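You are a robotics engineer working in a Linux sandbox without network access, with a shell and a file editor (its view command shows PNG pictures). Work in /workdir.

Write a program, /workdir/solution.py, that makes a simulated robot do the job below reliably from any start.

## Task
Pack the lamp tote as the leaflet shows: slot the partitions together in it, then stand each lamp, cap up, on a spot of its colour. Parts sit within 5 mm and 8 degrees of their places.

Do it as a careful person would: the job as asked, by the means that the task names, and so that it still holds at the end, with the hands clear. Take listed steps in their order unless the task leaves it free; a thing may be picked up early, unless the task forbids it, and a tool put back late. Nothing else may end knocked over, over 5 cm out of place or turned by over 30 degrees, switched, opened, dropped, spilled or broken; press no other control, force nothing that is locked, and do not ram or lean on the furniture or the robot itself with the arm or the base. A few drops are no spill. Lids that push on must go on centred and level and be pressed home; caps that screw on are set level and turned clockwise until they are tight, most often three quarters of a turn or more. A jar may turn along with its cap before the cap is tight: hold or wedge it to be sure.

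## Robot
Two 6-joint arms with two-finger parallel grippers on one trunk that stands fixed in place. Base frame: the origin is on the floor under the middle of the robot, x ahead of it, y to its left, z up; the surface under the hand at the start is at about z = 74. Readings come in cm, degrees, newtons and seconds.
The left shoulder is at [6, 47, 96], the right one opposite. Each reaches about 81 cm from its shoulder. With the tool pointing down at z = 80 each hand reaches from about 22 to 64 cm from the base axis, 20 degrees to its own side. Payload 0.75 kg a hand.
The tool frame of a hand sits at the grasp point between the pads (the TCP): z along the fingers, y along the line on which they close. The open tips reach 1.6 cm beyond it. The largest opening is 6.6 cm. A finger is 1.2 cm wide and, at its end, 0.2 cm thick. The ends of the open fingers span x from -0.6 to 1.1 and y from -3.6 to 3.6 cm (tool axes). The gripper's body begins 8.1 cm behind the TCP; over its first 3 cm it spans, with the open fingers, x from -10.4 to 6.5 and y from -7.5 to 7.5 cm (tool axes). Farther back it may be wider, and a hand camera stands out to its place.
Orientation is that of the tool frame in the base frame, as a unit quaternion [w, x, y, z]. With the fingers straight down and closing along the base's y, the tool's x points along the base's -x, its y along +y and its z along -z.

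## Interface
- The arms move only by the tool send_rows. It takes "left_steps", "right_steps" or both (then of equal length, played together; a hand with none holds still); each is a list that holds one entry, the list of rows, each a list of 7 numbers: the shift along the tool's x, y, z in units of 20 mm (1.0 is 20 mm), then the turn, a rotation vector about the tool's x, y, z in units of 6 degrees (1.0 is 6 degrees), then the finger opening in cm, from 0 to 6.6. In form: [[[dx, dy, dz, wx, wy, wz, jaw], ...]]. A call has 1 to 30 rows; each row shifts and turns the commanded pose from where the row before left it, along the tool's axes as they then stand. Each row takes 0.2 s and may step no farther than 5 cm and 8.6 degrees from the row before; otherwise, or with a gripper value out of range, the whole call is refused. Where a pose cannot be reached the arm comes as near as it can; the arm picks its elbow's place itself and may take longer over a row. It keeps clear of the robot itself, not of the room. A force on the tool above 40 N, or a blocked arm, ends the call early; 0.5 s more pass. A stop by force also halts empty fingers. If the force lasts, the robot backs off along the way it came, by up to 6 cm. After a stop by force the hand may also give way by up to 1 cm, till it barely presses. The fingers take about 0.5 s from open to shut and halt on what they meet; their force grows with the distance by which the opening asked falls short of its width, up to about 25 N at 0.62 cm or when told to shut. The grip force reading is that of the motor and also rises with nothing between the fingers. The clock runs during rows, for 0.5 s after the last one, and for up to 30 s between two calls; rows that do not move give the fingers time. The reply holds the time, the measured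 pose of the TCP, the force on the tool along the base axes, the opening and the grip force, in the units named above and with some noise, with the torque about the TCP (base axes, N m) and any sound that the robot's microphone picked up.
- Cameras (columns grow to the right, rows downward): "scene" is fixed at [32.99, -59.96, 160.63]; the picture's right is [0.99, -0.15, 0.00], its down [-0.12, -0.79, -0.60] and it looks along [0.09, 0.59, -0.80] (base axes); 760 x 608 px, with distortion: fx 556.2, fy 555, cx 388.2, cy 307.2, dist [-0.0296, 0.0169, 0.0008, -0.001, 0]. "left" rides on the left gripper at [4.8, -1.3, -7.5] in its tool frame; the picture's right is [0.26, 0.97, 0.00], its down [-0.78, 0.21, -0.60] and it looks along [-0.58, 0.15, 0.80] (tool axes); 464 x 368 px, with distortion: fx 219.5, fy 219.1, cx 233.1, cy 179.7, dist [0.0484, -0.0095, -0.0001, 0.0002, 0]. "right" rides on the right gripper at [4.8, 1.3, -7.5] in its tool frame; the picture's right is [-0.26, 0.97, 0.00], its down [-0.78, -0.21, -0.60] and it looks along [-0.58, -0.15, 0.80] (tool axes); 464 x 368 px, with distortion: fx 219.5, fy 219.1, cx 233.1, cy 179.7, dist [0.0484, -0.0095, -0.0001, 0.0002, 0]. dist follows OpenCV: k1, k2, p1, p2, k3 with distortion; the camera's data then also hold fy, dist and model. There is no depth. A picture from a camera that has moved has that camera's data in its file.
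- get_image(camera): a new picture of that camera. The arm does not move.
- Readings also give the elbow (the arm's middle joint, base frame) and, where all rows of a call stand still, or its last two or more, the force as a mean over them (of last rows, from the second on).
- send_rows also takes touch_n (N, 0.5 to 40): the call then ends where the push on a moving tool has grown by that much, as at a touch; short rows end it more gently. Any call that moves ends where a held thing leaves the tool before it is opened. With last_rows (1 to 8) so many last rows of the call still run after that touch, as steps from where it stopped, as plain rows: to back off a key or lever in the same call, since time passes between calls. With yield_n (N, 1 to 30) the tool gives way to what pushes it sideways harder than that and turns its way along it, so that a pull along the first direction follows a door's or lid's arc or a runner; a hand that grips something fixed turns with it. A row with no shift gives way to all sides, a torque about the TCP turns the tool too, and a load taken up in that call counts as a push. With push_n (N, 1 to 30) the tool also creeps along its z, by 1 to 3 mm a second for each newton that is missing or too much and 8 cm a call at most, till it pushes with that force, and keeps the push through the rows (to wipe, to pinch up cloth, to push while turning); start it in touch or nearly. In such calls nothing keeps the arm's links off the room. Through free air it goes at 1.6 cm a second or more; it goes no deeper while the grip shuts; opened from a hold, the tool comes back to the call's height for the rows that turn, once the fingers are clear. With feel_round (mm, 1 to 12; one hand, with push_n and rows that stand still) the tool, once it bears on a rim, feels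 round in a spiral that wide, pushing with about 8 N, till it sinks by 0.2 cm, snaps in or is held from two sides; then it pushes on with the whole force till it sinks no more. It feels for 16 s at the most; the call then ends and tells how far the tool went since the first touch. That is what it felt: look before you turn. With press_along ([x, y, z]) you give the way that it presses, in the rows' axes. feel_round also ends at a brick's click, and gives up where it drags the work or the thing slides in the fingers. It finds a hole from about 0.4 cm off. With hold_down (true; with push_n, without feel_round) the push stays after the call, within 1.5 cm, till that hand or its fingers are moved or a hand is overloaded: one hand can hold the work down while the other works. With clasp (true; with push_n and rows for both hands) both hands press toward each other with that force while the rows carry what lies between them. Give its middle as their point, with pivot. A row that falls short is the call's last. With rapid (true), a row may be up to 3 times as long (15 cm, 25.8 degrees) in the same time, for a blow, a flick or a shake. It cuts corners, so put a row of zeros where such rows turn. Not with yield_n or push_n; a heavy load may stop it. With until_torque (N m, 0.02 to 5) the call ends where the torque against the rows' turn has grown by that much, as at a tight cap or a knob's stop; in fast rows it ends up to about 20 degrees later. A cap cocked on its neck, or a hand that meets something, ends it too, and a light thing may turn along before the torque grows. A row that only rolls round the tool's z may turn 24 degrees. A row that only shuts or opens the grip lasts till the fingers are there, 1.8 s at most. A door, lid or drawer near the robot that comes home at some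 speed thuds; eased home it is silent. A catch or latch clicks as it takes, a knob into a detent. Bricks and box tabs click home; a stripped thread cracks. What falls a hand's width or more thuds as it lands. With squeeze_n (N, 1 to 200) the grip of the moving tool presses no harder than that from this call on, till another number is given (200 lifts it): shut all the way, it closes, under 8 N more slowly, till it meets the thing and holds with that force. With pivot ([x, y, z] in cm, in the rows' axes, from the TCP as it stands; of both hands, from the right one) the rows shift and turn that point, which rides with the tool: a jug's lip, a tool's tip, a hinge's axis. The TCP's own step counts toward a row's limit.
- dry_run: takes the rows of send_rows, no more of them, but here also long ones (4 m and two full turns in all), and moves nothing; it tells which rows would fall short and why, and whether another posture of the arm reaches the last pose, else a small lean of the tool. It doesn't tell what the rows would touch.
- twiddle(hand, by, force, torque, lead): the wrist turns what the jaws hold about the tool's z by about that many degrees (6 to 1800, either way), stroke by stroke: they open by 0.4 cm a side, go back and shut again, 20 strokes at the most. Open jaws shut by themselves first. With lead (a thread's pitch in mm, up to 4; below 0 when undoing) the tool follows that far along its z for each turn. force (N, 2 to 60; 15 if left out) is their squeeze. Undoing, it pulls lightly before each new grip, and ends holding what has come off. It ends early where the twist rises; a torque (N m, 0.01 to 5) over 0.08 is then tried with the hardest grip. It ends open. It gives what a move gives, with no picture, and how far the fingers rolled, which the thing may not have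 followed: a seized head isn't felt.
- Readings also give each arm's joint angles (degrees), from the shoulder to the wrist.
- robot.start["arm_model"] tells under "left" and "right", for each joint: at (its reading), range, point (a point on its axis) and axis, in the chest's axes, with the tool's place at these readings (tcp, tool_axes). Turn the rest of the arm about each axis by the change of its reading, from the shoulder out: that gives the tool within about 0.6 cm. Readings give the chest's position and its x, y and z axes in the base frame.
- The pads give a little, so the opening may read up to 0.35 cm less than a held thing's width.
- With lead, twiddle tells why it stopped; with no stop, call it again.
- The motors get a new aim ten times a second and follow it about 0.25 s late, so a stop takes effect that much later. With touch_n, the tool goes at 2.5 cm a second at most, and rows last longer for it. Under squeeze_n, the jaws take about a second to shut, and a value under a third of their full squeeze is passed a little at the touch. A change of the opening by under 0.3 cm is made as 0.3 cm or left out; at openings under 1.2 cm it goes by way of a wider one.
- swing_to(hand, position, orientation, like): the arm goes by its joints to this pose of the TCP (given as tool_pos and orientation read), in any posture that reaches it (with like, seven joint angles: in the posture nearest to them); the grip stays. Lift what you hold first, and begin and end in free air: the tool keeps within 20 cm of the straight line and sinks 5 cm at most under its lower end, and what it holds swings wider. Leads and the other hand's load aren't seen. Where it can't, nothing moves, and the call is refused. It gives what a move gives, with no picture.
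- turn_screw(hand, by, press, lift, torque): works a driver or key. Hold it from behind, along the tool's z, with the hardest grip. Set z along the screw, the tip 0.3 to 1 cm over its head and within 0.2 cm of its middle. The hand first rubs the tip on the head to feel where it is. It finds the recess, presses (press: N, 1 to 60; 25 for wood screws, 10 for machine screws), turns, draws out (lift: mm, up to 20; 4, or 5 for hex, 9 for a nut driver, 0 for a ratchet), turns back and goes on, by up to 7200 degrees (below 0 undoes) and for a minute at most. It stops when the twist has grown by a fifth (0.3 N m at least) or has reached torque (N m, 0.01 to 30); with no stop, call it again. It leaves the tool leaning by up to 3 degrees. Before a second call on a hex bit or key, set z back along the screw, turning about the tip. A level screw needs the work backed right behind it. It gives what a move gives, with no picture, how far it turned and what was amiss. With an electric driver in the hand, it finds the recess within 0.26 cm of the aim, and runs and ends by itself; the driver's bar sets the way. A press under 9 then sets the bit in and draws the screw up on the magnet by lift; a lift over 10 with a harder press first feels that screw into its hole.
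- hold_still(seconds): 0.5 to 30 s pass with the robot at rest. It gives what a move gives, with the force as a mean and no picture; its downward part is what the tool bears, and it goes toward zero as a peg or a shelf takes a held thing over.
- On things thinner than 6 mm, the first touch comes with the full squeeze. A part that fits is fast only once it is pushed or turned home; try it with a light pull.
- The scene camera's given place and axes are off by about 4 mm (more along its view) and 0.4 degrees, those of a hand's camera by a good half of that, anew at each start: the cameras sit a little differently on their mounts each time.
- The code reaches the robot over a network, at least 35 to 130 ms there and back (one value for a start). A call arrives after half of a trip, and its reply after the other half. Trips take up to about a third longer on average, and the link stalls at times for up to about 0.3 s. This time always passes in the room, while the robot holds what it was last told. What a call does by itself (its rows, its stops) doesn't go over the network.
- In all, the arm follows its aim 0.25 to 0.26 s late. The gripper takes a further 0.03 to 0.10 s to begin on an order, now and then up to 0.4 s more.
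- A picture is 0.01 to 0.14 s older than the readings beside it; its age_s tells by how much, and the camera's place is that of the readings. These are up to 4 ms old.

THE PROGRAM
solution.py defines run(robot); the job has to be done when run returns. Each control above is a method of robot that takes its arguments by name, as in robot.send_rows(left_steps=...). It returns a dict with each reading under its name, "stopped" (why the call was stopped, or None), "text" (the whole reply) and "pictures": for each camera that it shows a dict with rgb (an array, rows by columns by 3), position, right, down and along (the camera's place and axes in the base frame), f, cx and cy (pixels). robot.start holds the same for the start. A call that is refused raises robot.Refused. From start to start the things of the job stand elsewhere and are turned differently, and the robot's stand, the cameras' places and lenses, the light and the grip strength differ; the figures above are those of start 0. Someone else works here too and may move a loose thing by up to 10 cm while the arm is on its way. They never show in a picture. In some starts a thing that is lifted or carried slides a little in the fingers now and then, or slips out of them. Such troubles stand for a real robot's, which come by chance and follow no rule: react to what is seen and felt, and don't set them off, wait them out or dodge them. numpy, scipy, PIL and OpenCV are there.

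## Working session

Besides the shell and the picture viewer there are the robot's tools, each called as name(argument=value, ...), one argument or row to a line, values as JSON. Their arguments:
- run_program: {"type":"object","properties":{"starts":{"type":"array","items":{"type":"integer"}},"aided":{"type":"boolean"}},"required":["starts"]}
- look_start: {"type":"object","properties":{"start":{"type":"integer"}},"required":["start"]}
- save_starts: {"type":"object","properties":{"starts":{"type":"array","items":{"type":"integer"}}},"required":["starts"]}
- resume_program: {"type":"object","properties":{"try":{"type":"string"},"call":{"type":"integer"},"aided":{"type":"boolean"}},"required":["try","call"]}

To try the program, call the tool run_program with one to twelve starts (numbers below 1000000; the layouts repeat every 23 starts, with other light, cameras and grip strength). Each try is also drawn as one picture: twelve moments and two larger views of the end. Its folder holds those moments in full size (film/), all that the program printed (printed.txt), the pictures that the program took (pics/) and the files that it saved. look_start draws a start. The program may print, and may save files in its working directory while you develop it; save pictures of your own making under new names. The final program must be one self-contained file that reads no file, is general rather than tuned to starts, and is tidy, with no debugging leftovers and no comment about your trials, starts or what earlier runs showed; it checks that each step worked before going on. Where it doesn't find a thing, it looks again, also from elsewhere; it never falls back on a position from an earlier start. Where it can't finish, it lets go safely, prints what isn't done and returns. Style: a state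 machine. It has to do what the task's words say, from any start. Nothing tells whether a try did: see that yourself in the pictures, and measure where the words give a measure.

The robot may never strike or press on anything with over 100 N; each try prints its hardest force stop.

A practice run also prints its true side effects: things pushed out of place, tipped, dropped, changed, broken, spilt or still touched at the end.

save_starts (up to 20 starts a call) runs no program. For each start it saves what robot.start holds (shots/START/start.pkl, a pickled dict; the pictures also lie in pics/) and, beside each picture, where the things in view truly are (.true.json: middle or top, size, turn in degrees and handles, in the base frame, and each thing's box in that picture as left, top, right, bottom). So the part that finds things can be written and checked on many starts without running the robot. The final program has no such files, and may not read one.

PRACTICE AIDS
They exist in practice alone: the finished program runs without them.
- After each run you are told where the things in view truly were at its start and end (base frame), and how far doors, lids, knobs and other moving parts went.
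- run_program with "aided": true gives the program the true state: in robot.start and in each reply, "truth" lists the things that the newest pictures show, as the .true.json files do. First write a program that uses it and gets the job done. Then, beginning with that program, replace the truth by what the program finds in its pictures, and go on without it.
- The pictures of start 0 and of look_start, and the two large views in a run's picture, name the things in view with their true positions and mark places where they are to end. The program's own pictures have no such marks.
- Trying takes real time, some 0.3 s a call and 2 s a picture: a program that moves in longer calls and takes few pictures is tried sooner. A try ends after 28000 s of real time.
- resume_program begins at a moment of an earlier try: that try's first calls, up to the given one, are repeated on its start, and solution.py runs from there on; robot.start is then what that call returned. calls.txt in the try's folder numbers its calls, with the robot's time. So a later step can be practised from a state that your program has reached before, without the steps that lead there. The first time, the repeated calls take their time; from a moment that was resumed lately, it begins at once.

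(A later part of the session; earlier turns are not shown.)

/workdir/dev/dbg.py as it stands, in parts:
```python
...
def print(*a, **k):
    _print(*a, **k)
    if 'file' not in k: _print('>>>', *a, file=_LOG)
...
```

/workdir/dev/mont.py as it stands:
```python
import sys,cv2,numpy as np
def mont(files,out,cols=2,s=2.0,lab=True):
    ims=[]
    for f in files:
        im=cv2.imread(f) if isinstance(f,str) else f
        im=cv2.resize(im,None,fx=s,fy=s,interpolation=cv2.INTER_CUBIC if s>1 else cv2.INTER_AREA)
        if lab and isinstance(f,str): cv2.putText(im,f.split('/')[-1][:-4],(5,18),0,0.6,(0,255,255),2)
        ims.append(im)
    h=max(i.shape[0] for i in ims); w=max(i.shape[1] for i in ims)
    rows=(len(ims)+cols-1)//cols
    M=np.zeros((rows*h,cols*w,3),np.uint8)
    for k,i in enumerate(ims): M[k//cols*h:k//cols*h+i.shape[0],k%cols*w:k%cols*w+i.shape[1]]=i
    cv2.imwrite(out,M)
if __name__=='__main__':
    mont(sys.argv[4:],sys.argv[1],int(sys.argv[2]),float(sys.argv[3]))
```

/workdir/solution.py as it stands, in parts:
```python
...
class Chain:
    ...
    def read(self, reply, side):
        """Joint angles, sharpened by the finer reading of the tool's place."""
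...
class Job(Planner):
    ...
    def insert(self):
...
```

View /workdir/tmp/b.png

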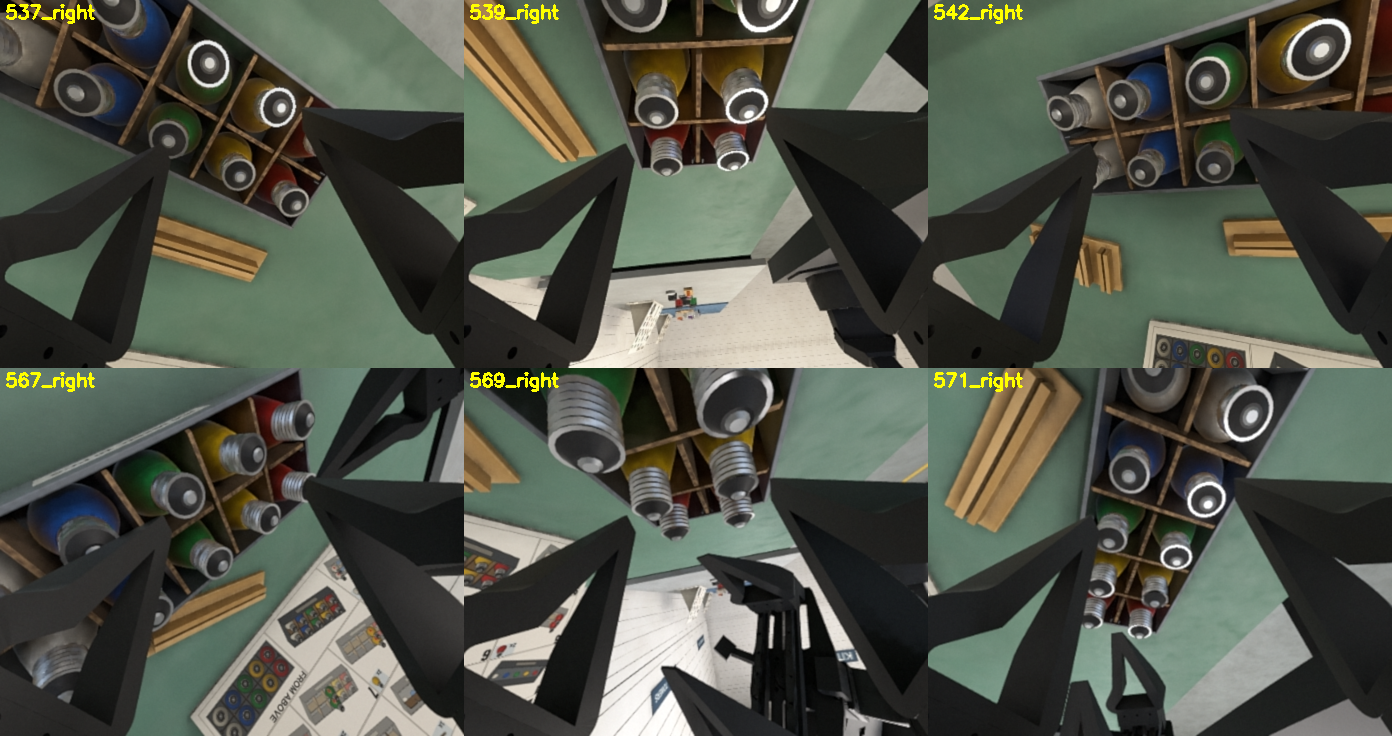

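View /workdir/runs/043_start3236/film.png

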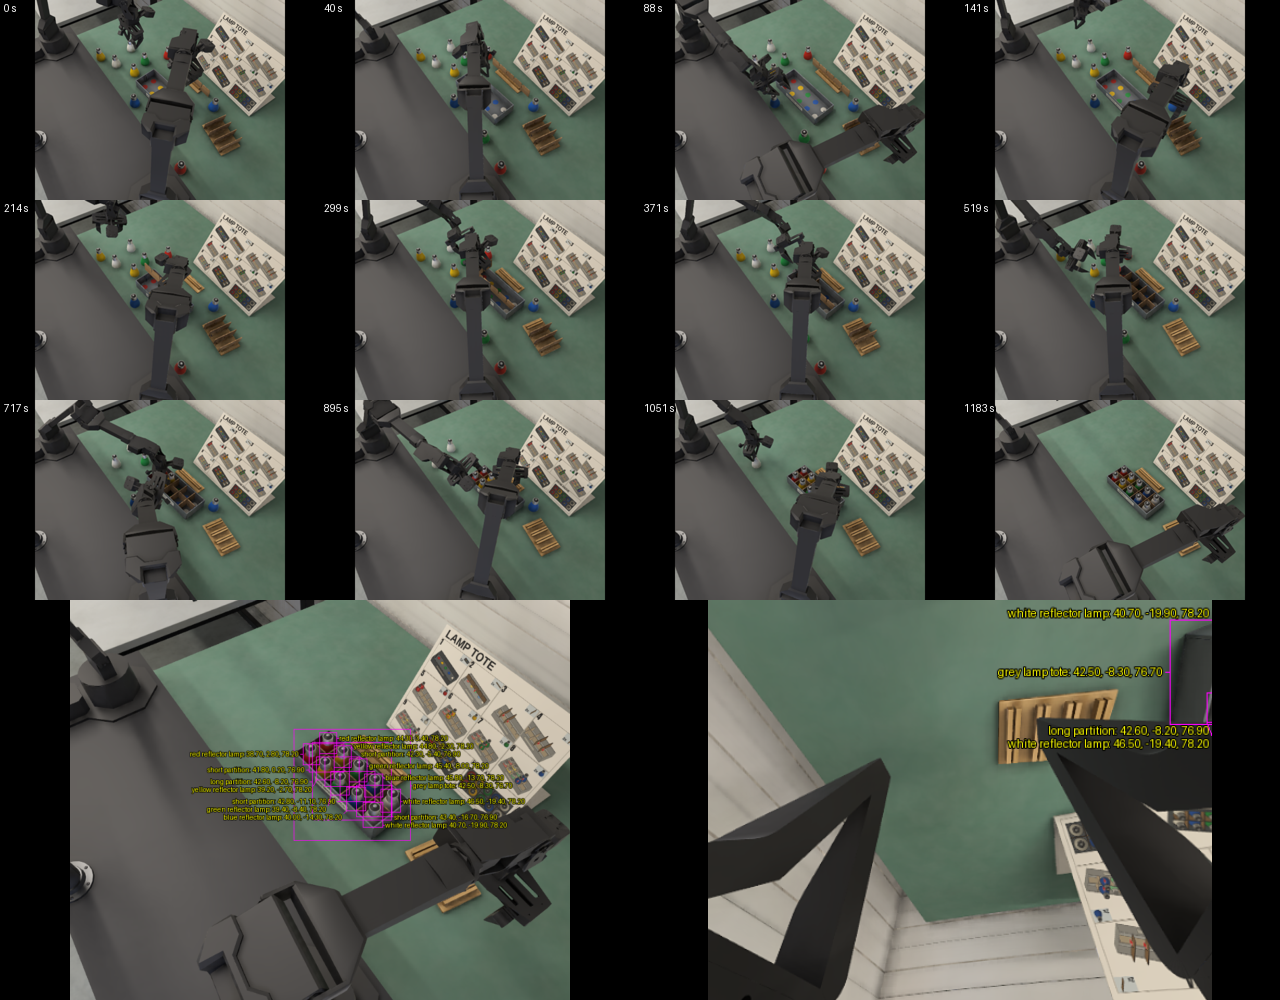

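run_program(
  starts=[3242,3243,3244,3245,3246,3247,3248,3249,3250,3251,3252,3263],
)

```text
start 3242: the program ran to its end; ended at 1176 s after 530 calls; force stops 0; side effects: none; picture: runs/044_start3242/film.png
truly, at the start (base frame, cm): grey lamp tote middle [47.7, -5.8, 76.7], turned -90.0 degrees; long partition middle [62.5, -1.3, 77.3], turned -72.0 degrees; short partition middle [48.1, -36.2, 77.3], turned 32.0 degrees; short partition middle [50.2, -39.6, 77.3], turned 32.0 degrees; short partition middle [52.3, -43.0, 77.3], turned 32.0 degrees; short partition middle [54.4, -46.4, 77.3], turned 32.0 degrees; red reflector lamp middle [48.4, 34.1, 77.8], turned -175.0 degrees; red reflector lamp middle [38.6, -25.7, 77.8], turned -126.0 degrees; yellow reflector lamp middle [50.5, 25.6, 77.8], turned -27.0 degrees; yellow reflector lamp middle [35.8, 1.6, 77.8], turned 4.0 degrees; green reflector lamp middle [64.1, -19.8, 77.8], turned 89.0 degrees; green reflector lamp middle [38.8, 19.8, 77.8], turned -54.0 degrees; blue reflector lamp middle [53.4, 16.0, 77.8], turned -93.0 degrees; blue reflector lamp middle [36.0, -17.6, 77.8], turned 77.0 degrees; white reflector lamp middle [61.7, 29.9, 77.8], turned 84.0 degrees; white reflector lamp middle [32.0, -9.6, 77.8], turned 73.0 degrees
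truly, at the end (base frame, cm): grey lamp tote middle [47.8, -5.9, 76.7], turned -90.0 degrees; long partition middle [47.8, -5.8, 76.9], turned -90.0 degrees; short partition middle [47.7, 2.7, 76.9], turned -179.0 degrees; short partition middle [47.7, -3.0, 76.9], turned 0.0 degrees; short partition middle [47.8, -8.7, 76.9], turned 0.0 degrees; short partition middle [47.8, -14.4, 76.9], turned 0.0 degrees; red reflector lamp middle [50.6, 5.6, 78.2], turned 155.0 degrees; red reflector lamp middle [45.0, 5.3, 78.2], turned -171.0 degrees; yellow reflector lamp middle [44.9, 0.0, 78.2], turned -41.0 degrees; yellow reflector lamp middle [50.6, -0.1, 78.2], turned 4.0 degrees; green reflector lamp middle [50.7, -5.9, 78.2], turned 105.0 degrees; green reflector lamp middle [44.9, -5.7, 78.2], turned -7.0 degrees; blue reflector lamp middle [44.9, -11.6, 78.2], turned -75.0 degrees; blue reflector lamp middle [50.9, -11.6, 78.2], turned 78.0 degrees; white reflector lamp middle [50.8, -17.2, 78.2], turned 25.0 degrees; white reflector lamp middle [45.1, -17.3, 78.2], turned 58.0 degrees
Trouble in insert: the long partition does not go in
The tote is packed.

start 3243: the program ran to its end; ended at 1270 s after 543 calls; force stops 0; side effects: none; picture: runs/044_start3243/film.png
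truly, at the start (base frame, cm): grey lamp tote middle [44.1, 0.8, 76.7], turned -87.0 degrees; long partition middle [59.1, -1.5, 77.3], turned -82.0 degrees; short partition middle [58.4, -21.7, 77.3], turned -1.0 degrees; short partition middle [58.3, -25.7, 77.3], turned -1.0 degrees; short partition middle [58.2, -29.7, 77.3], turned -1.0 degrees; short partition middle [58.1, -33.7, 77.3], turned -1.0 degrees; red reflector lamp middle [63.9, 23.3, 77.8], turned -118.0 degrees; red reflector lamp middle [39.2, -37.4, 77.8], turned 31.0 degrees; yellow reflector lamp middle [32.3, 32.7, 77.8], turned -89.0 degrees; yellow reflector lamp middle [57.1, 32.2, 77.8], turned 77.0 degrees; green reflector lamp middle [40.8, -22.6, 77.8], turned -12.0 degrees; green reflector lamp middle [48.8, 24.9, 77.8], turned -42.0 degrees; blue reflector lamp middle [30.7, 25.3, 77.8], turned 18.0 degrees; blue reflector lamp middle [28.8, -17.8, 77.8], turned 33.0 degrees; white reflector lamp middle [40.1, 44.1, 77.8], turned 73.0 degrees; white reflector lamp middle [30.5, 9.3, 77.8], turned -66.0 degrees
truly, at the end (base frame, cm): grey lamp tote middle [44.3, 0.6, 76.7], turned -87.0 degrees; long partition middle [44.4, 0.5, 76.9], turned -87.0 degrees; short partition middle [44.5, -2.3, 76.9], turned 2.0 degrees; short partition middle [44.8, -8.0, 76.9], turned 2.0 degrees; short partition middle [44.2, 3.4, 76.9], turned 3.0 degrees; short partition middle [44.0, 9.0, 76.9], turned -176.0 degrees; red reflector lamp middle [46.6, 12.3, 78.2], turned -144.0 degrees; red reflector lamp middle [41.0, 11.8, 78.2], turned 9.0 degrees; yellow reflector lamp middle [46.9, 6.4, 78.2], turned -100.0 degrees; yellow reflector lamp middle [41.3, 6.1, 78.2], turned 35.0 degrees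; green reflector lamp middle [41.6, 0.4, 78.2], turned 6.0 degrees; green reflector lamp middle [47.2, 0.7, 78.2], turned -54.0 degrees; blue reflector lamp middle [41.9, -5.3, 78.2], turned -53.0 degrees; blue reflector lamp middle [47.4, -4.9, 78.2], turned -22.0 degrees; white reflector lamp middle [42.3, -11.1, 78.2], turned -58.0 degrees; white reflector lamp middle [47.8, -10.8, 78.2], turned 178.0 degrees
The tote is packed.

start 3244: the program ran to its end; ended at 1181 s after 524 calls; force stops 0; side effects: none; picture: runs/044_start3244/film.png
truly, at the start (base frame, cm): grey lamp tote middle [49.7, 6.6, 76.7], turned -87.0 degrees; long partition middle [61.7, 0.1, 77.3], turned -93.0 degrees; short partition middle [48.4, -18.3, 77.3], turned -9.0 degrees; short partition middle [47.8, -22.3, 77.3], turned -9.0 degrees; short partition middle [47.2, -26.2, 77.3], turned -9.0 degrees; short partition middle [46.6, -30.2, 77.3], turned -9.0 degrees; red reflector lamp middle [74.3, 34.1, 77.8], turned 38.0 degrees; red reflector lamp middle [35.1, -3.9, 77.8], turned 5.0 degrees; yellow reflector lamp middle [43.8, 49.0, 77.8], turned 60.0 degrees; yellow reflector lamp middle [53.3, 46.2, 77.8], turned -83.0 degrees; green reflector lamp middle [32.8, -16.3, 77.8], turned -101.0 degrees; green reflector lamp middle [50.4, 32.3, 77.8], turned 133.0 degrees; blue reflector lamp middle [42.1, 28.7, 77.8], turned -85.0 degrees; blue reflector lamp middle [33.9, 3.0, 77.8], turned -2.0 degrees; white reflector lamp middle [66.4, 28.9, 77.8], turned 176.0 degrees; white reflector lamp middle [33.2, 18.4, 77.8], turned -124.0 degrees
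truly, at the end (base frame, cm): grey lamp tote middle [49.8, 6.6, 76.7], turned -87.0 degrees; long partition middle [49.8, 6.5, 76.9], turned 93.0 degrees; short partition middle [50.2, -2.0, 76.9], turned 3.0 degrees; short partition middle [50.0, 3.7, 76.9], turned 3.0 degrees; short partition middle [49.7, 9.4, 76.9], turned 4.0 degrees; short partition middle [49.3, 15.1, 76.9], turned 4.0 degrees; red reflector lamp middle [52.1, 18.3, 78.2], turned 102.0 degrees; red reflector lamp middle [46.2, 17.8, 78.2], turned 24.0 degrees; yellow reflector lamp middle [46.6, 12.2, 78.2], turned 108.0 degrees; yellow reflector lamp middle [52.1, 12.5, 78.2], turned -124.0 degrees; green reflector lamp middle [52.6, 6.7, 78.2], turned -82.0 degrees; green reflector lamp middle [46.9, 6.4, 78.2], turned 106.0 degrees; blue reflector lamp middle [47.2, 0.8, 78.2], turned -126.0 degrees; blue reflector lamp middle [52.9, 1.0, 78.2], turned -30.0 degrees; white reflector lamp middle [47.6, -4.9, 78.2], turned 135.0 degrees; white reflector lamp middle [53.3, -4.6, 78.2], turned -121.0 degrees
The tote is packed.

start 3245: the program ran to its end; ended at 1109 s after 497 calls; force stops 0; side effects: none; picture: runs/044_start3245/film.png
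truly, at the start (base frame, cm): grey lamp tote middle [41.4, -3.5, 76.7], turned -101.0 degrees; long partition middle [59.0, -4.7, 77.3], turned -89.0 degrees; short partition middle [52.7, -25.9, 77.3], turned -6.0 degrees; short partition middle [52.3, -29.9, 77.3], turned -6.0 degrees; short partition middle [51.9, -33.9, 77.3], turned -6.0 degrees; short partition middle [51.5, -37.9, 77.3], turned -6.0 degrees; red reflector lamp middle [49.4, 20.3, 77.8], turned -169.0 degrees; red reflector lamp middle [41.2, -34.8, 77.8], turned -80.0 degrees; yellow reflector lamp middle [58.7, 36.6, 77.8], turned -12.0 degrees; yellow reflector lamp middle [30.1, 35.0, 77.8], turned 28.0 degrees; green reflector lamp middle [33.2, -33.1, 77.8], turned 80.0 degrees; green reflector lamp middle [39.8, 25.8, 77.8], turned -99.0 degrees; blue reflector lamp middle [34.4, 17.0, 77.8], turned 157.0 degrees; blue reflector lamp middle [28.7, -24.7, 77.8], turned 70.0 degrees; white reflector lamp middle [60.2, 25.4, 77.8], turned -120.0 degrees; white reflector lamp middle [28.2, 1.8, 77.8], turned 83.0 degrees
truly, at the end (base frame, cm): grey lamp tote middle [41.4, -3.2, 76.7], turned -101.0 degrees; long partition middle [41.4, -3.2, 76.9], turned -101.0 degrees; short partition middle [40.9, -5.9, 76.9], turned -12.0 degrees; short partition middle [39.8, -11.6, 76.9], turned -12.0 degrees; short partition middle [43.1, 5.2, 76.9], turned -12.0 degrees; short partition middle [42.0, -0.4, 76.9], turned -12.0 degrees; red reflector lamp middle [46.5, 7.3, 78.2], turned 166.0 degrees; red reflector lamp middle [40.8, 8.4, 78.2], turned -106.0 degrees; yellow reflector lamp middle [45.3, 1.9, 78.2], turned -52.0 degrees; yellow reflector lamp middle [39.7, 2.9, 78.2],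 turned 93.0 degrees; green reflector lamp middle [44.2, -3.8, 78.2], turned 41.0 degrees; green reflector lamp middle [38.6, -2.6, 78.2], turned 176.0 degrees; blue reflector lamp middle [37.5, -8.2, 78.2], turned 85.0 degrees; blue reflector lamp middle [43.1, -9.3, 78.2], turned 60.0 degrees; white reflector lamp middle [36.2, -13.7, 78.2], turned 155.0 degrees; white reflector lamp middle [41.9, -14.9, 78.2], turned 57.0 degrees
The tote is packed.

start 3246: the program ran to its end; ended at 1162 s after 532 calls; force stops 0; side effects: none; picture: runs/044_start3246/film.png
truly, at the start (base frame, cm): grey lamp tote middle [47.5, -1.1, 76.7], turned -96.0 degrees; long partition middle [62.5, 1.1, 77.3], turned -78.0 degrees; short partition middle [47.0, -21.1, 77.3], turned 14.0 degrees; short partition middle [48.0, -25.0, 77.3], turned 14.0 degrees; short partition middle [48.9, -28.9, 77.3], turned 14.0 degrees; short partition middle [49.9, -32.8, 77.3], turned 14.0 degrees; red reflector lamp middle [33.9, 9.6, 77.8], turned 141.0 degrees; red reflector lamp middle [64.6, -20.6, 77.8], turned 151.0 degrees; yellow reflector lamp middle [48.3, 37.0, 77.8], turned 132.0 degrees; yellow reflector lamp middle [51.1, 22.4, 77.8], turned -83.0 degrees; green reflector lamp middle [50.4, -42.0, 77.8], turned 151.0 degrees; green reflector lamp middle [36.3, 34.5, 77.8], turned 81.0 degrees; blue reflector lamp middle [59.0, 37.4, 77.8], turned -96.0 degrees; blue reflector lamp middle [33.6, -13.4, 77.8], turned 114.0 degrees; white reflector lamp middle [60.2, 27.4, 77.8], turned -95.0 degrees; white reflector lamp middle [41.8, 18.9, 77.8], turned 92.0 degrees
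truly, at the end (base frame, cm): grey lamp tote middle [47.4, -1.1, 76.7], turned -95.0 degrees; long partition middle [47.4, -1.0, 76.9], turned -95.0 degrees; short partition middle [47.7, 1.8, 76.9], turned -6.0 degrees; short partition middle [47.2, -3.9, 76.9], turned -6.0 degrees; short partition middle [46.6, -9.4, 76.9], turned -9.0 degrees; short partition middle [48.2, 7.5, 76.9], turned -5.0 degrees; red reflector lamp middle [51.3, 10.1, 78.2], turned 150.0 degrees; red reflector lamp middle [45.5, 10.6, 78.2], turned 130.0 degrees; yellow reflector lamp middle [45.1, 5.0, 78.2], turned 96.0 degrees; yellow reflector lamp middle [50.8, 4.4, 78.2], turned -133.0 degrees; green reflector lamp middle [50.5, -1.3, 78.2], turned 130.0 degrees; green reflector lamp middle [44.4, -0.6, 78.2], turned -15.0 degrees; blue reflector lamp middle [44.0, -6.2, 78.2], turned -131.0 degrees; blue reflector lamp middle [49.8, -7.0, 78.2], turned 93.0 degrees; white reflector lamp middle [43.6, -11.9, 78.2], turned -161.0 degrees; white reflector lamp middle [49.2, -12.7, 78.2], turned 56.0 degrees
The tote is packed.

start 3247: the program ran to its end; ended at 1140 s after 507 calls; force stops 0; side effects: none; picture: runs/044_start3247/film.png
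truly, at the start (base frame, cm): grey lamp tote middle [38.5, -8.8, 76.7], turned -88.0 degrees; long partition middle [53.4, -4.7, 77.3], turned -88.0 degrees; short partition middle [49.5, -29.6, 77.3], turned -34.0 degrees; short partition middle [47.3, -32.9, 77.3], turned -34.0 degrees; short partition middle [45.0, -36.2, 77.3], turned -34.0 degrees; short partition middle [42.8, -39.5, 77.3], turned -34.0 degrees; red reflector lamp middle [48.3, 28.3, 77.8], turned 139.0 degrees; red reflector lamp middle [28.4, -52.5, 77.8], turned -165.0 degrees; yellow reflector lamp middle [37.2, 20.2, 77.8], turned 86.0 degrees; yellow reflector lamp middle [24.7, -1.8, 77.8], turned -26.0 degrees; green reflector lamp middle [24.4, -20.3, 77.8], turned 163.0 degrees; green reflector lamp middle [38.3, 11.6, 77.8], turned 1.0 degrees; blue reflector lamp middle [23.4, 14.1, 77.8], turned 49.0 degrees; blue reflector lamp middle [25.0, -41.9, 77.8], turned -103.0 degrees; white reflector lamp middle [50.7, 19.0, 77.8], turned 133.0 degrees; white reflector lamp middle [26.1, -11.9, 77.8], turned 167.0 degrees
truly, at the end (base frame, cm): grey lamp tote middle [38.5, -8.7, 76.7], turned -88.0 degrees; long partition middle [38.5, -8.6, 76.9], turned -88.0 degrees; short partition middle [38.6, -11.5, 76.9], turned 1.0 degrees; short partition middle [38.7, -17.2, 76.9], turned 2.0 degrees; short partition middle [38.4, -5.8, 76.9], turned 2.0 degrees; short partition middle [38.3, -0.1, 76.9], turned 1.0 degrees; red reflector lamp middle [41.1, 2.8, 78.2], turned 21.0 degrees; red reflector lamp middle [35.4, 2.6, 78.2], turned -103.0 degrees; yellow reflector lamp middle [35.6, -3.0, 78.2], turned 58.0 degrees; yellow reflector lamp middle [41.4, -3.1, 78.2], turned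 -55.0 degrees; green reflector lamp middle [41.5, -8.7, 78.2], turned 150.0 degrees; green reflector lamp middle [35.8, -8.7, 78.2], turned 49.0 degrees; blue reflector lamp middle [35.9, -14.6, 78.2], turned -99.0 degrees; blue reflector lamp middle [41.5, -14.3, 78.2], turned -71.0 degrees; white reflector lamp middle [41.8, -19.9, 78.2], turned 165.0 degrees; white reflector lamp middle [36.1, -20.1, 78.2], turned 154.0 degrees
The tote is packed.

start 3248: the program ran to its end; ended at 1113 s after 494 calls; force stops 0; side effects: none; picture: runs/044_start3248/film.png
truly, at the start (base frame, cm): grey lamp tote middle [37.9, -11.0, 76.7], turned -93.0 degrees; long partition middle [52.0, -12.4, 77.3], turned -77.0 degrees; short partition middle [45.0, -30.0, 77.3], turned 0.0 degrees; short partition middle [45.0, -34.0, 77.3], turned 0.0 degrees; short partition middle [45.0, -38.0, 77.3], turned 0.0 degrees; short partition middle [45.0, -42.0, 77.3], turned 0.0 degrees; red reflector lamp middle [58.8, 25.9, 77.8], turned 15.0 degrees; red reflector lamp middle [59.0, -35.6, 77.8], turned 98.0 degrees; yellow reflector lamp middle [40.0, 25.6, 77.8], turned -130.0 degrees; yellow reflector lamp middle [36.1, 33.6, 77.8], turned 83.0 degrees; green reflector lamp middle [24.2, -20.7, 77.8], turned -162.0 degrees; green reflector lamp middle [50.6, 18.5, 77.8], turned -27.0 degrees; blue reflector lamp middle [22.9, 7.1, 77.8], turned 165.0 degrees; blue reflector lamp middle [25.6, -42.4, 77.8], turned 117.0 degrees; white reflector lamp middle [24.6, -1.3, 77.8], turned -86.0 degrees; narrow partition holder middle [52.0, -12.4, 75.1], turned -77.0 degrees
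truly, at the end (base frame, cm): grey lamp tote middle [38.0, -10.7, 76.7], turned -94.0 degrees; long partition middle [38.0, -10.6, 76.9], turned -94.0 degrees; short partition middle [37.9, -13.4, 76.9], turned -3.0 degrees; short partition middle [37.4, -19.2, 76.9], turned -4.0 degrees; short partition middle [38.2, -7.8, 76.9], turned -3.0 degrees; short partition middle [38.5, -2.2, 76.9], turned -3.0 degrees; red reflector lamp middle [41.6, 0.6, 78.2], turned -19.0 degrees; red reflector lamp middle [35.9, 0.8, 78.2], turned 124.0 degrees; yellow reflector lamp middle [35.5, -4.7, 78.2], turned -134.0 degrees; yellow reflector lamp middle [41.2, -5.1, 78.2], turned -11.0 degrees; green reflector lamp middle [40.9, -10.8, 78.2], turned -166.0 degrees; green reflector lamp middle [35.1, -10.5, 78.2], turned -60.0 degrees; blue reflector lamp middle [34.9, -16.3, 78.2], turned 177.0 degrees; blue reflector lamp middle [40.6, -16.5, 78.2], turned 143.0 degrees; white reflector lamp middle [40.1, -22.2, 78.2], turned 103.0 degrees; white reflector lamp middle [34.5, -21.9, 78.2], turned -103.0 degrees
Trouble in insert: the long partition does not go in
The tote is packed.

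start 3249: the program ran to its end; ended at 1201 s after 538 calls; force stops 0; side effects: none; picture: runs/044_start3249/film.png
truly, at the start (base frame, cm): grey lamp tote middle [49.0, 7.5, 76.7], turned -88.0 degrees; long partition middle [61.6, 10.7, 77.3], turned -89.0 degrees; short partition middle [54.4, -12.3, 77.3], turned 13.0 degrees; short partition middle [55.3, -16.2, 77.3], turned 13.0 degrees; short partition middle [56.2, -20.1, 77.3], turned 13.0 degrees; short partition middle [57.1, -24.0, 77.3], turned 13.0 degrees; red reflector lamp middle [35.4, 39.3, 77.8], turned 29.0 degrees; red reflector lamp middle [41.1, -17.7, 77.8], turned -144.0 degrees; yellow reflector lamp middle [72.4, 31.7, 77.8], turned 87.0 degrees; yellow reflector lamp middle [54.6, 26.8, 77.8], turned -81.0 degrees; green reflector lamp middle [39.2, -37.2, 77.8], turned 48.0 degrees; green reflector lamp middle [70.9, 25.0, 77.8], turned 0.0 degrees; blue reflector lamp middle [43.9, 28.9, 77.8], turned 142.0 degrees; blue reflector lamp middle [37.4, -6.1, 77.8], turned 12.0 degrees; white reflector lamp middle [50.9, 39.7, 77.8], turned -120.0 degrees; white reflector lamp middle [37.8, 18.2, 77.8], turned 76.0 degrees
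truly, at the end (base frame, cm): grey lamp tote middle [49.1, 7.4, 76.7], turned -89.0 degrees; long partition middle [49.1, 7.3, 76.9], turned -89.0 degrees; short partition middle [49.2, 4.5, 76.9], turned -180.0 degrees; short partition middle [49.3, -1.2, 76.9], turned 1.0 degrees; short partition middle [49.0, 10.2, 76.9], turned -179.0 degrees; short partition middle [48.9, 15.9, 76.9], turned -178.0 degrees; red reflector lamp middle [46.0, 18.7, 78.2], turned 0.0 degrees; red reflector lamp middle [51.8, 18.9, 78.2], turned -56.0 degrees; yellow reflector lamp middle [51.9, 13.3, 78.2], turned 149.0 degrees; yellow reflector lamp middle [46.1, 13.0, 78.2], turned 0.0 degrees; green reflector lamp middle [46.4, 7.3, 78.2], turned 140.0 degrees; green reflector lamp middle [51.9, 7.6, 78.2], turned -103.0 degrees; blue reflector lamp middle [46.4, 1.8, 78.2], turned 113.0 degrees; blue reflector lamp middle [52.0, 1.9, 78.2], turned 29.0 degrees; white reflector lamp middle [52.2, -3.8, 78.2], turned -103.0 degrees; white reflector lamp middle [46.5, -4.0, 78.2], turned 122.0 degrees
The tote is packed.

start 3250: the program ran to its end; ended at 1137 s after 505 calls; force stops 0; side effects: none; picture: runs/044_start3250/film.png
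truly, at the start (base frame, cm): grey lamp tote middle [45.6, 2.3, 76.7], turned -81.0 degrees; long partition middle [59.5, 7.3, 77.3], turned -87.0 degrees; short partition middle [56.0, -24.1, 77.3], turned -28.0 degrees; short partition middle [54.2, -27.6, 77.3], turned -28.0 degrees; short partition middle [52.3, -31.2, 77.3], turned -28.0 degrees; short partition middle [50.4, -34.7, 77.3], turned -28.0 degrees; red reflector lamp middle [43.8, 23.7, 77.8], turned 119.0 degrees; red reflector lamp middle [31.5, -3.3, 77.8], turned 159.0 degrees; yellow reflector lamp middle [54.2, 29.1, 77.8], turned 108.0 degrees; yellow reflector lamp middle [34.5, 24.1, 77.8], turned 81.0 degrees; green reflector lamp middle [40.7, -17.4, 77.8], turned -2.0 degrees; green reflector lamp middle [59.7, 41.7, 77.8], turned 68.0 degrees; blue reflector lamp middle [37.5, 38.7, 77.8], turned -157.0 degrees; blue reflector lamp middle [38.1, -27.9, 77.8], turned 64.0 degrees; white reflector lamp middle [51.1, 39.6, 77.8], turned 62.0 degrees; white reflector lamp middle [31.3, 7.6, 77.8], turned 56.0 degrees
truly, at the end (base frame, cm): grey lamp tote middle [45.5, 2.1, 76.7], turned -81.0 degrees; long partition middle [45.5, 2.1, 76.9], turned -81.0 degrees; short partition middle [45.0, 4.9, 76.9], turned 9.0 degrees; short partition middle [44.1, 10.6, 76.9], turned -171.0 degrees; short partition middle [46.0, -0.8, 76.9], turned 9.0 degrees; short partition middle [46.9, -6.4, 76.9], turned 9.0 degrees; red reflector lamp middle [46.4, 13.7, 78.2], turned 22.0 degrees; red reflector lamp middle [40.8, 12.8, 78.2], turned -177.0 degrees; yellow reflector lamp middle [47.4, 8.2, 78.2], turned 87.0 degrees; yellow reflector lamp middle [41.8, 7.3, 78.2], turned 90.0 degrees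; green reflector lamp middle [42.6, 1.6, 78.2], turned 7.0 degrees; green reflector lamp middle [48.3, 2.7, 78.2], turned 33.0 degrees; blue reflector lamp middle [43.5, -4.1, 78.2], turned -118.0 degrees; white reflector lamp middle [50.2, -8.6, 78.2], turned 50.0 degrees; wide partition holder middle [52.8, -30.0, 75.1], turned -30.0 degrees
The tote is packed.

start 3251: the program ran to its end; ended at 1103 s after 492 calls; force stops 0; side effects: none; picture: runs/044_start3251/film.png
truly, at the start (base frame, cm): grey lamp tote middle [39.8, -4.4, 76.7], turned -93.0 degrees; long partition middle [51.4, -1.6, 77.3], turned -92.0 degrees; short partition middle [40.4, -30.6, 77.3], turned -18.0 degrees; short partition middle [39.2, -34.4, 77.3], turned -18.0 degrees; short partition middle [37.9, -38.2, 77.3], turned -18.0 degrees; short partition middle [36.7, -42.0, 77.3], turned -18.0 degrees; red reflector lamp middle [57.5, 12.9, 77.8], turned 64.0 degrees; red reflector lamp middle [25.1, -37.9, 77.8], turned -17.0 degrees; yellow reflector lamp middle [38.0, 35.1, 77.8], turned -144.0 degrees; yellow reflector lamp middle [50.5, 24.0, 77.8], turned -31.0 degrees; green reflector lamp middle [51.0, -43.7, 77.8], turned -174.0 degrees; green reflector lamp middle [29.7, 28.1, 77.8], turned 83.0 degrees; blue reflector lamp middle [23.4, -6.9, 77.8], turned 28.0 degrees; blue reflector lamp middle [24.4, -18.9, 77.8], turned -73.0 degrees; white reflector lamp middle [63.4, 29.8, 77.8], turned 100.0 degrees; white reflector lamp middle [38.4, 18.2, 77.8], turned -31.0 degrees
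truly, at the end (base frame, cm): grey lamp tote middle [40.0, -4.1, 76.7], turned -93.0 degrees; long partition middle [39.9, -4.1, 76.9], turned -93.0 degrees; short partition middle [40.4, 4.4, 76.9], turned -4.0 degrees; short partition middle [40.1, -1.3, 76.9], turned -4.0 degrees; short partition middle [39.8, -6.9, 76.9], turned -3.0 degrees; short partition middle [39.4, -12.6, 76.9], turned 0.0 degrees; red reflector lamp middle [43.4, 7.2, 78.2], turned 45.0 degrees; red reflector lamp middle [37.7, 7.6, 78.2], turned -80.0 degrees; yellow reflector lamp middle [37.5, 1.8, 78.2], turned -179.0 degrees; yellow reflector lamp middle [43.1, 1.6, 78.2], turned -50.0 degrees; green reflector lamp middle [43.1, -4.1, 78.2], turned -128.0 degrees; green reflector lamp middle [37.0, -3.9, 78.2], turned -16.0 degrees; blue reflector lamp middle [42.5, -9.9, 78.2], turned 10.0 degrees; blue reflector lamp middle [36.6, -10.0, 78.2], turned 177.0 degrees; white reflector lamp middle [36.4, -15.5, 78.2], turned 17.0 degrees; white reflector lamp middle [41.9, -15.5, 78.2], turned 56.0 degrees
The tote is packed.

start 3252: the program ran to its end; ended at 1207 s after 530 calls; force stops 0; side effects: none; picture: runs/044_start3252/film.png
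truly, at the start (base frame, cm): grey lamp tote middle [49.0, -5.9, 76.7], turned 87.0 degrees; long partition middle [62.3, -2.6, 77.3], turned -81.0 degrees; short partition middle [66.9, -30.1, 77.3], turned -24.0 degrees; short partition middle [65.3, -33.7, 77.3], turned -24.0 degrees; short partition middle [63.6, -37.4, 77.3], turned -24.0 degrees; short partition middle [62.0, -41.0, 77.3], turned -24.0 degrees; red reflector lamp middle [56.6, 26.7, 77.8], turned -178.0 degrees; red reflector lamp middle [34.0, -7.0, 77.8], turned 106.0 degrees; yellow reflector lamp middle [54.4, 16.9, 77.8], turned -177.0 degrees; yellow reflector lamp middle [44.3, 23.4, 77.8], turned 145.0 degrees; green reflector lamp middle [38.7, -29.1, 77.8], turned 83.0 degrees; green reflector lamp middle [35.5, 6.1, 77.8], turned -6.0 degrees; blue reflector lamp middle [30.3, 17.5, 77.8], turned -102.0 degrees; blue reflector lamp middle [44.7, -42.8, 77.8], turned -53.0 degrees; white reflector lamp middle [39.8, 35.1, 77.8], turned -78.0 degrees; white reflector lamp middle [62.9, 16.5, 77.8], turned 69.0 degrees
truly, at the end (base frame, cm): grey lamp tote middle [49.1, -5.7, 76.7], turned 87.0 degrees; long partition middle [49.2, -5.7, 76.9], turned -93.0 degrees; short partition middle [49.6, 2.8, 76.9], turned 177.0 degrees; short partition middle [49.3, -2.8, 76.9], turned -2.0 degrees; short partition middle [49.0, -8.5, 76.9], turned -3.0 degrees; short partition middle [48.7, -14.2, 76.9], turned -3.0 degrees; red reflector lamp middle [51.4, -17.2, 78.2], turned 119.0 degrees; red reflector lamp middle [45.7, -16.9, 78.2], turned 88.0 degrees; yellow reflector lamp middle [46.0, -11.0, 78.2], turned 120.0 degrees; yellow reflector lamp middle [51.7, -11.5, 78.2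], turned 22.0 degrees; green reflector lamp middle [46.4, -5.4, 78.2], turned 81.0 degrees; green reflector lamp middle [52.2, -5.7, 78.2], turned -24.0 degrees; blue reflector lamp middle [52.3, 0.0, 78.2], turned -165.0 degrees; blue reflector lamp middle [46.5, 0.1, 78.2], turned 35.0 degrees; white reflector lamp middle [46.9, 5.6, 78.2], turned -141.0 degrees; white reflector lamp middle [52.8, 5.4, 78.2], turned 51.0 degrees
The tote is packed.

start 3263: the program ran to its end; ended at 1252 s after 570 calls; force stops 0; side effects: none; picture: runs/044_start3263/film.png
truly, at the start (base frame, cm): grey lamp tote middle [47.8, -13.5, 76.7], turned -91.0 degrees; long partition middle [65.4, -8.1, 77.3], turned -89.0 degrees; short partition middle [58.4, -40.6, 77.3], turned -37.0 degrees; short partition middle [56.1, -43.8, 77.3], turned -37.0 degrees; short partition middle [53.7, -47.0, 77.3], turned -37.0 degrees; short partition middle [51.3, -50.3, 77.3], turned -37.0 degrees; red reflector lamp middle [34.4, 10.8, 77.8], turned 153.0 degrees; red reflector lamp middle [33.9, -29.3, 77.8], turned 105.0 degrees; yellow reflector lamp middle [35.4, -0.2, 77.8], turned 66.0 degrees; yellow reflector lamp middle [50.2, 9.5, 77.8], turned 142.0 degrees; green reflector lamp middle [33.1, -39.8, 77.8], turned -111.0 degrees; green reflector lamp middle [36.3, 23.1, 77.8], turned -116.0 degrees; blue reflector lamp middle [58.4, 8.8, 77.8], turned -98.0 degrees; blue reflector lamp middle [35.6, -17.8, 77.8], turned 52.0 degrees; white reflector lamp middle [66.2, 20.2, 77.8], turned 132.0 degrees; white reflector lamp middle [48.9, 18.2, 77.8], turned 67.0 degrees
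truly, at the end (base frame, cm): grey lamp tote middle [47.8, -13.3, 76.7], turned -91.0 degrees; long partition middle [47.8, -13.3, 76.9], turned -91.0 degrees; short partition middle [47.8, -16.1, 76.9], turned -1.0 degrees; short partition middle [47.6, -21.9, 76.9], turned -1.0 degrees; short partition middle [47.8, -10.5, 76.9], turned -1.0 degrees; short partition middle [48.0, -4.7, 76.9], turned -1.0 degrees; red reflector lamp middle [50.8, -1.9, 78.2], turned 140.0 degrees; red reflector lamp middle [45.1, -1.7, 78.2], turned 165.0 degrees; yellow reflector lamp middle [50.8, -7.6, 78.2], turned 51.0 degrees; yellow reflector lamp middle [44.9, -7.6, 78.2], turned 170.0 degrees; green reflector lamp middle [45.0, -13.2, 78.2], turned -89.0 degrees; green reflector lamp middle [50.7, -13.2, 78.2], turned -117.0 degrees; blue reflector lamp middle [50.5, -19.0, 78.2], turned -145.0 degrees; blue reflector lamp middle [44.7, -18.9, 78.2], turned 52.0 degrees; white reflector lamp middle [44.6, -24.9, 78.2], turned -53.0 degrees; white reflector lamp middle [50.4, -24.9, 78.2], turned -69.0 degrees
The tote is packed.
```

```bash
cd /workdir && cat > tmp/e044.txt <<'E'
3242 | 47.8 -5.9 -90 | 47.8 -5.8 76.9 -90 | 47.7 2.7 76.9 -179 47.7 -3.0 76.9 0 47.8 -8.7 76.9 0 47.8 -14.4 76.9 0 | r 50.6 5.6 78.2 r 45.0 5.3 78.2 y 44.9 0.0 78.2 y 50.6 -0.1 78.2 g 50.7 -5.9 78.2 g 44.9 -5.7 78.2 b 44.9 -11.6 78.2 b 50.9 -11.6 78.2 w 50.8 -17.2 78.2 w 45.1 -17.3 78.2
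3243 | 44.3 0.6 -87 | 44.4 0.5 76.9 -87 | 44.5 -2.3 76.9 2 44.8 -8.0 76.9 2 44.2 3.4 76.9 3 44.0 9.0 76.9 -176 | r 46.6 12.3 78.2 r 41.0 11.8 78.2 y 46.9 6.4 78.2 y 41.3 6.1 78.2 g 41.6 0.4 78.2 g 47.2 0.7 78.2 b 41.9 -5.3 78.2 b 47.4 -4.9 78.2 w 42.3 -11.1 78.2 w 47.8 -10.8 78.2
3244 | 49.8 6.6 -87 | 49.8 6.5 76.9 93 | 50.2 -2.0 76.9 3 50.0 3.7 76.9 3 49.7 9.4 76.9 4 49.3 15.1 76.9 4 | r 52.1 18.3 78.2 r 46.2 17.8 78.2 y 46.6 12.2 78.2 y 52.1 12.5 78.2 g 52.6 6.7 78.2 g 46.9 6.4 78.2 b 47.2 0.8 78.2 b 52.9 1.0 78.2 w 47.6 -4.9 78.2 w 53.3 -4.6 78.2
3245 | 41.4 -3.2 -101 | 41.4 -3.2 76.9 -101 | 40.9 -5.9 76.9 -12 39.8 -11.6 76.9 -12 43.1 5.2 76.9 -12 42.0 -0.4 76.9 -12 | r 46.5 7.3 78.2 r 40.8 8.4 78.2 y 45.3 1.9 78.2 y 39.7 2.9 78.2 g 44.2 -3.8 78.2 g 38.6 -2.6 78.2 b 37.5 -8.2 78.2 b 43.1 -9.3 78.2 w 36.2 -13.7 78.2 w 41.9 -14.9 78.2
3246 | 47.4 -1.1 -95 | 47.4 -1.0 76.9 -95 | 47.7 1.8 76.9 -6 47.2 -3.9 76.9 -6 46.6 -9.4 76.9 -9 48.2 7.5 76.9 -5 | r 51.3 10.1 78.2 r 45.5 10.6 78.2 y 45.1 5.0 78.2 y 50.8 4.4 78.2 g 50.5 -1.3 78.2 g 44.4 -0.6 78.2 b 44.0 -6.2 78.2 b 49.8 -7.0 78.2 w 43.6 -11.9 78.2 w 49.2 -12.7 78.2
3247 | 38.5 -8.7 -88 | 38.5 -8.6 76.9 -88 | 38.6 -11.5 76.9 1 38.7 -17.2 76.9 2 38.4 -5.8 76.9 2 38.3 -0.1 76.9 1 | r 41.1 2.8 78.2 r 35.4 2.6 78.2 y 35.6 -3.0 78.2 y 41.4 -3.1 78.2 g 41.5 -8.7 78.2 g 35.8 -8.7 78.2 b 35.9 -14.6 78.2 b 41.5 -14.3 78.2 w 41.8 -19.9 78.2 w 36.1 -20.1 78.2
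3248 | 38.0 -10.7 -94 | 38.0 -10.6 76.9 -94 | 37.9 -13.4 76.9 -3 37.4 -19.2 76.9 -4 38.2 -7.8 76.9 -3 38.5 -2.2 76.9 -3 | r 41.6 0.6 78.2 r 35.9 0.8 78.2 y 35.5 -4.7 78.2 y 41.2 -5.1 78.2 g 40.9 -10.8 78.2 g 35.1 -10.5 78.2 b 34.9 -16.3 78.2 b 40.6 -16.5 78.2 w 40.1 -22.2 78.2 w 34.5 -21.9 78.2
3249 | 49.1 7.4 -89 | 49.1 7.3 76.9 -89 | 49.2 4.5 76.9 -180 49.3 -1.2 76.9 1 49.0 10.2 76.9 -179 48.9 15.9 76.9 -178 | r 46.0 18.7 78.2 r 51.8 18.9 78.2 y 51.9 13.3 78.2 y 46.1 13.0 78.2 g 46.4 7.3 78.2 g 51.9 7.6 78.2 b 46.4 1.8 78.2 b 52.0 1.9 78.2 w 52.2 -3.8 78.2 w 46.5 -4.0 78.2
3250 | 45.5 2.1 -81 | 45.5 2.1 76.9 -81 | 45.0 4.9 76.9 9 44.1 10.6 76.9 -171 46.0 -0.8 76.9 9 46.9 -6.4 76.9 9 | r 46.4 13.7 78.2 r 40.8 12.8 78.2 y 47.4 8.2 78.2 y 41.8 7.3 78.2 g 42.6 1.6 78.2 g 48.3 2.7 78.2 b 43.5 -4.1 78.2 w 50.2 -8.6 78.2
3251 | 40.0 -4.1 -93 | 39.9 -4.1 76.9 -93 | 40.4 4.4 76.9 -4 40.1 -1.3 76.9 -4 39.8 -6.9 76.9 -3 39.4 -12.6 76.9 0 | r 43.4 7.2 78.2 r 37.7 7.6 78.2 y 37.5 1.8 78.2 y 43.1 1.6 78.2 g 43.1 -4.1 78.2 g 37.0 -3.9 78.2 b 42.5 -9.9 78.2 b 36.6 -10.0 78.2 w 36.4 -15.5 78.2 w 41.9 -15.5 78.2
3252 | 49.1 -5.7 87 | 49.2 -5.7 76.9 -93 | 49.6 2.8 76.9 177 49.3 -2.8 76.9 -2 49.0 -8.5 76.9 -3 48.7 -14.2 76.9 -3 | r 51.4 -17.2 78.2 r 45.7 -16.9 78.2 y 46.0 -11.0 78.2 y 51.7 -11.5 78.2 g 46.4 -5.4 78.2 g 52.2 -5.7 78.2 b 52.3 0.0 78.2 b 46.5 0.1 78.2 w 46.9 5.6 78.2 w 52.8 5.4 78.2
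3263 | 47.8 -13.3 -91 | 47.8 -13.3 76.9 -91 | 47.8 -16.1 76.9 -1 47.6 -21.9 76.9 -1 47.8 -10.5 76.9 -1 48.0 -4.7 76.9 -1 | r 50.8 -1.9 78.2 r 45.1 -1.7 78.2 y 50.8 -7.6 78.2 y 44.9 -7.6 78.2 g 45.0 -13.2 78.2 g 50.7 -13.2 78.2 b 50.5 -19.0 78.2 b 44.7 -18.9 78.2 w 44.6 -24.9 78.2 w 50.4 -24.9 78.2
E
python dev/endchk.py tmp/e044.txt; python - <<'E'
import glob,sys
sys.path.insert(0,'/workdir/dev')
from mont import mont
f=sorted(glob.glob('/workdir/runs/044_start3250/pics/*.png'),key=lambda p:int(p.split('/')[-1].split('_')[0]))
mont(f[-4:],'/workdir/tmp/b.png',2,1.0)
E
md5sum solution.py tmp/solution_043.py runs/044_start3250/solution.py
```

```text
3242 shorts 4 lamps 10 worst b 0.25 angle 1 over .35: []
3243 shorts 4 lamps 10 worst w 0.30 angle 1 over .35: []
3244 shorts 4 lamps 10 worst y 0.25 angle 1 over .35: []
3245 shorts 4 lamps 10 worst w 0.27 angle 1 over .35: []
3246 shorts 4 lamps 10 worst b 0.34 angle 4 over .35: []
3247 shorts 4 lamps 10 worst y 0.32 angle 1 over .35: []
3248 shorts 4 lamps 10 worst b 0.18 angle 1 over .35: []
3249 shorts 4 lamps 10 worst y 0.16 angle 1 over .35: []
3250 shorts 4 lamps 8 worst r 0.17 angle 0 over .35: []
3251 shorts 4 lamps 10 worst b 0.44 angle 3 over .35: [('b', np.float64(0.44)), ('w', np.float64(0.37))]
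3252 shorts 4 lamps 10 worst g 0.29 angle 1 over .35: []
3263 shorts 4 lamps 10 worst w 0.29 angle 0 over .35: []
cf6f2c2dbd634a89e4546bbb54633ef6  solution.py
cf6f2c2dbd634a89e4546bbb54633ef6  tmp/solution_043.py
cf6f2c2dbd634a89e4546bbb54633ef6  runs/044_start3250/solution.py
```

View /workdir/tmp/b.png

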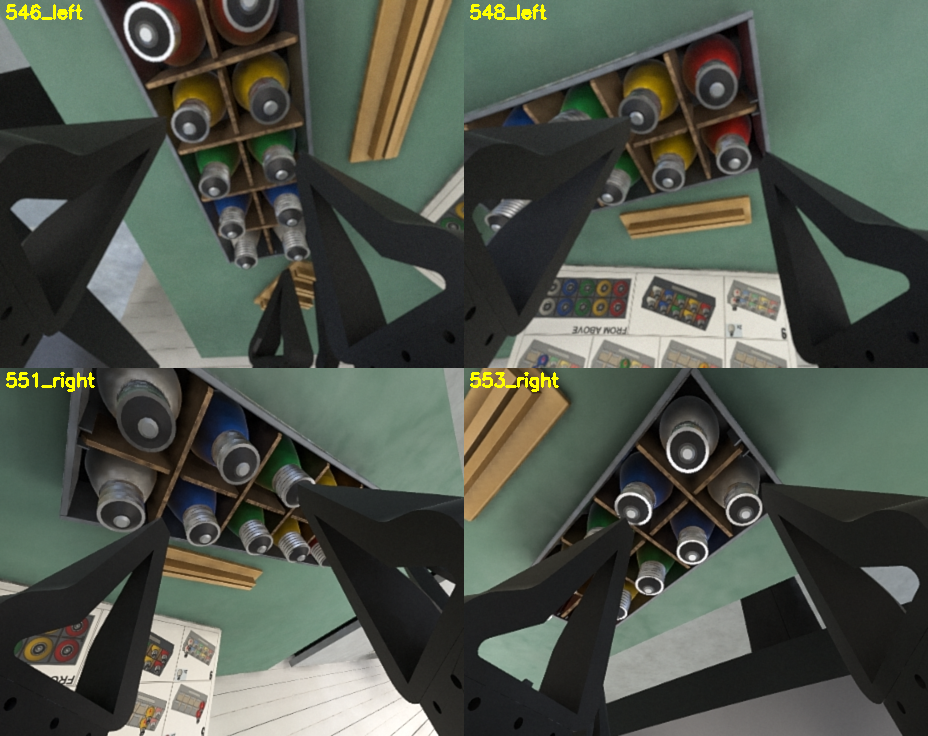

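```bash
cd /workdir && md5sum solution.py tmp/solution_043.py && python3 -c "import ast;ast.parse(open('solution.py').read());print('parses')" && wc -l solution.py && grep -nE "open\(|pickle|truth|imwrite|\.save\(|np\.load" solution.py | head
```

```text
cf6f2c2dbd634a89e4546bbb54633ef6  solution.py
cf6f2c2dbd634a89e4546bbb54633ef6  tmp/solution_043.py
parses
2529 solution.py
```

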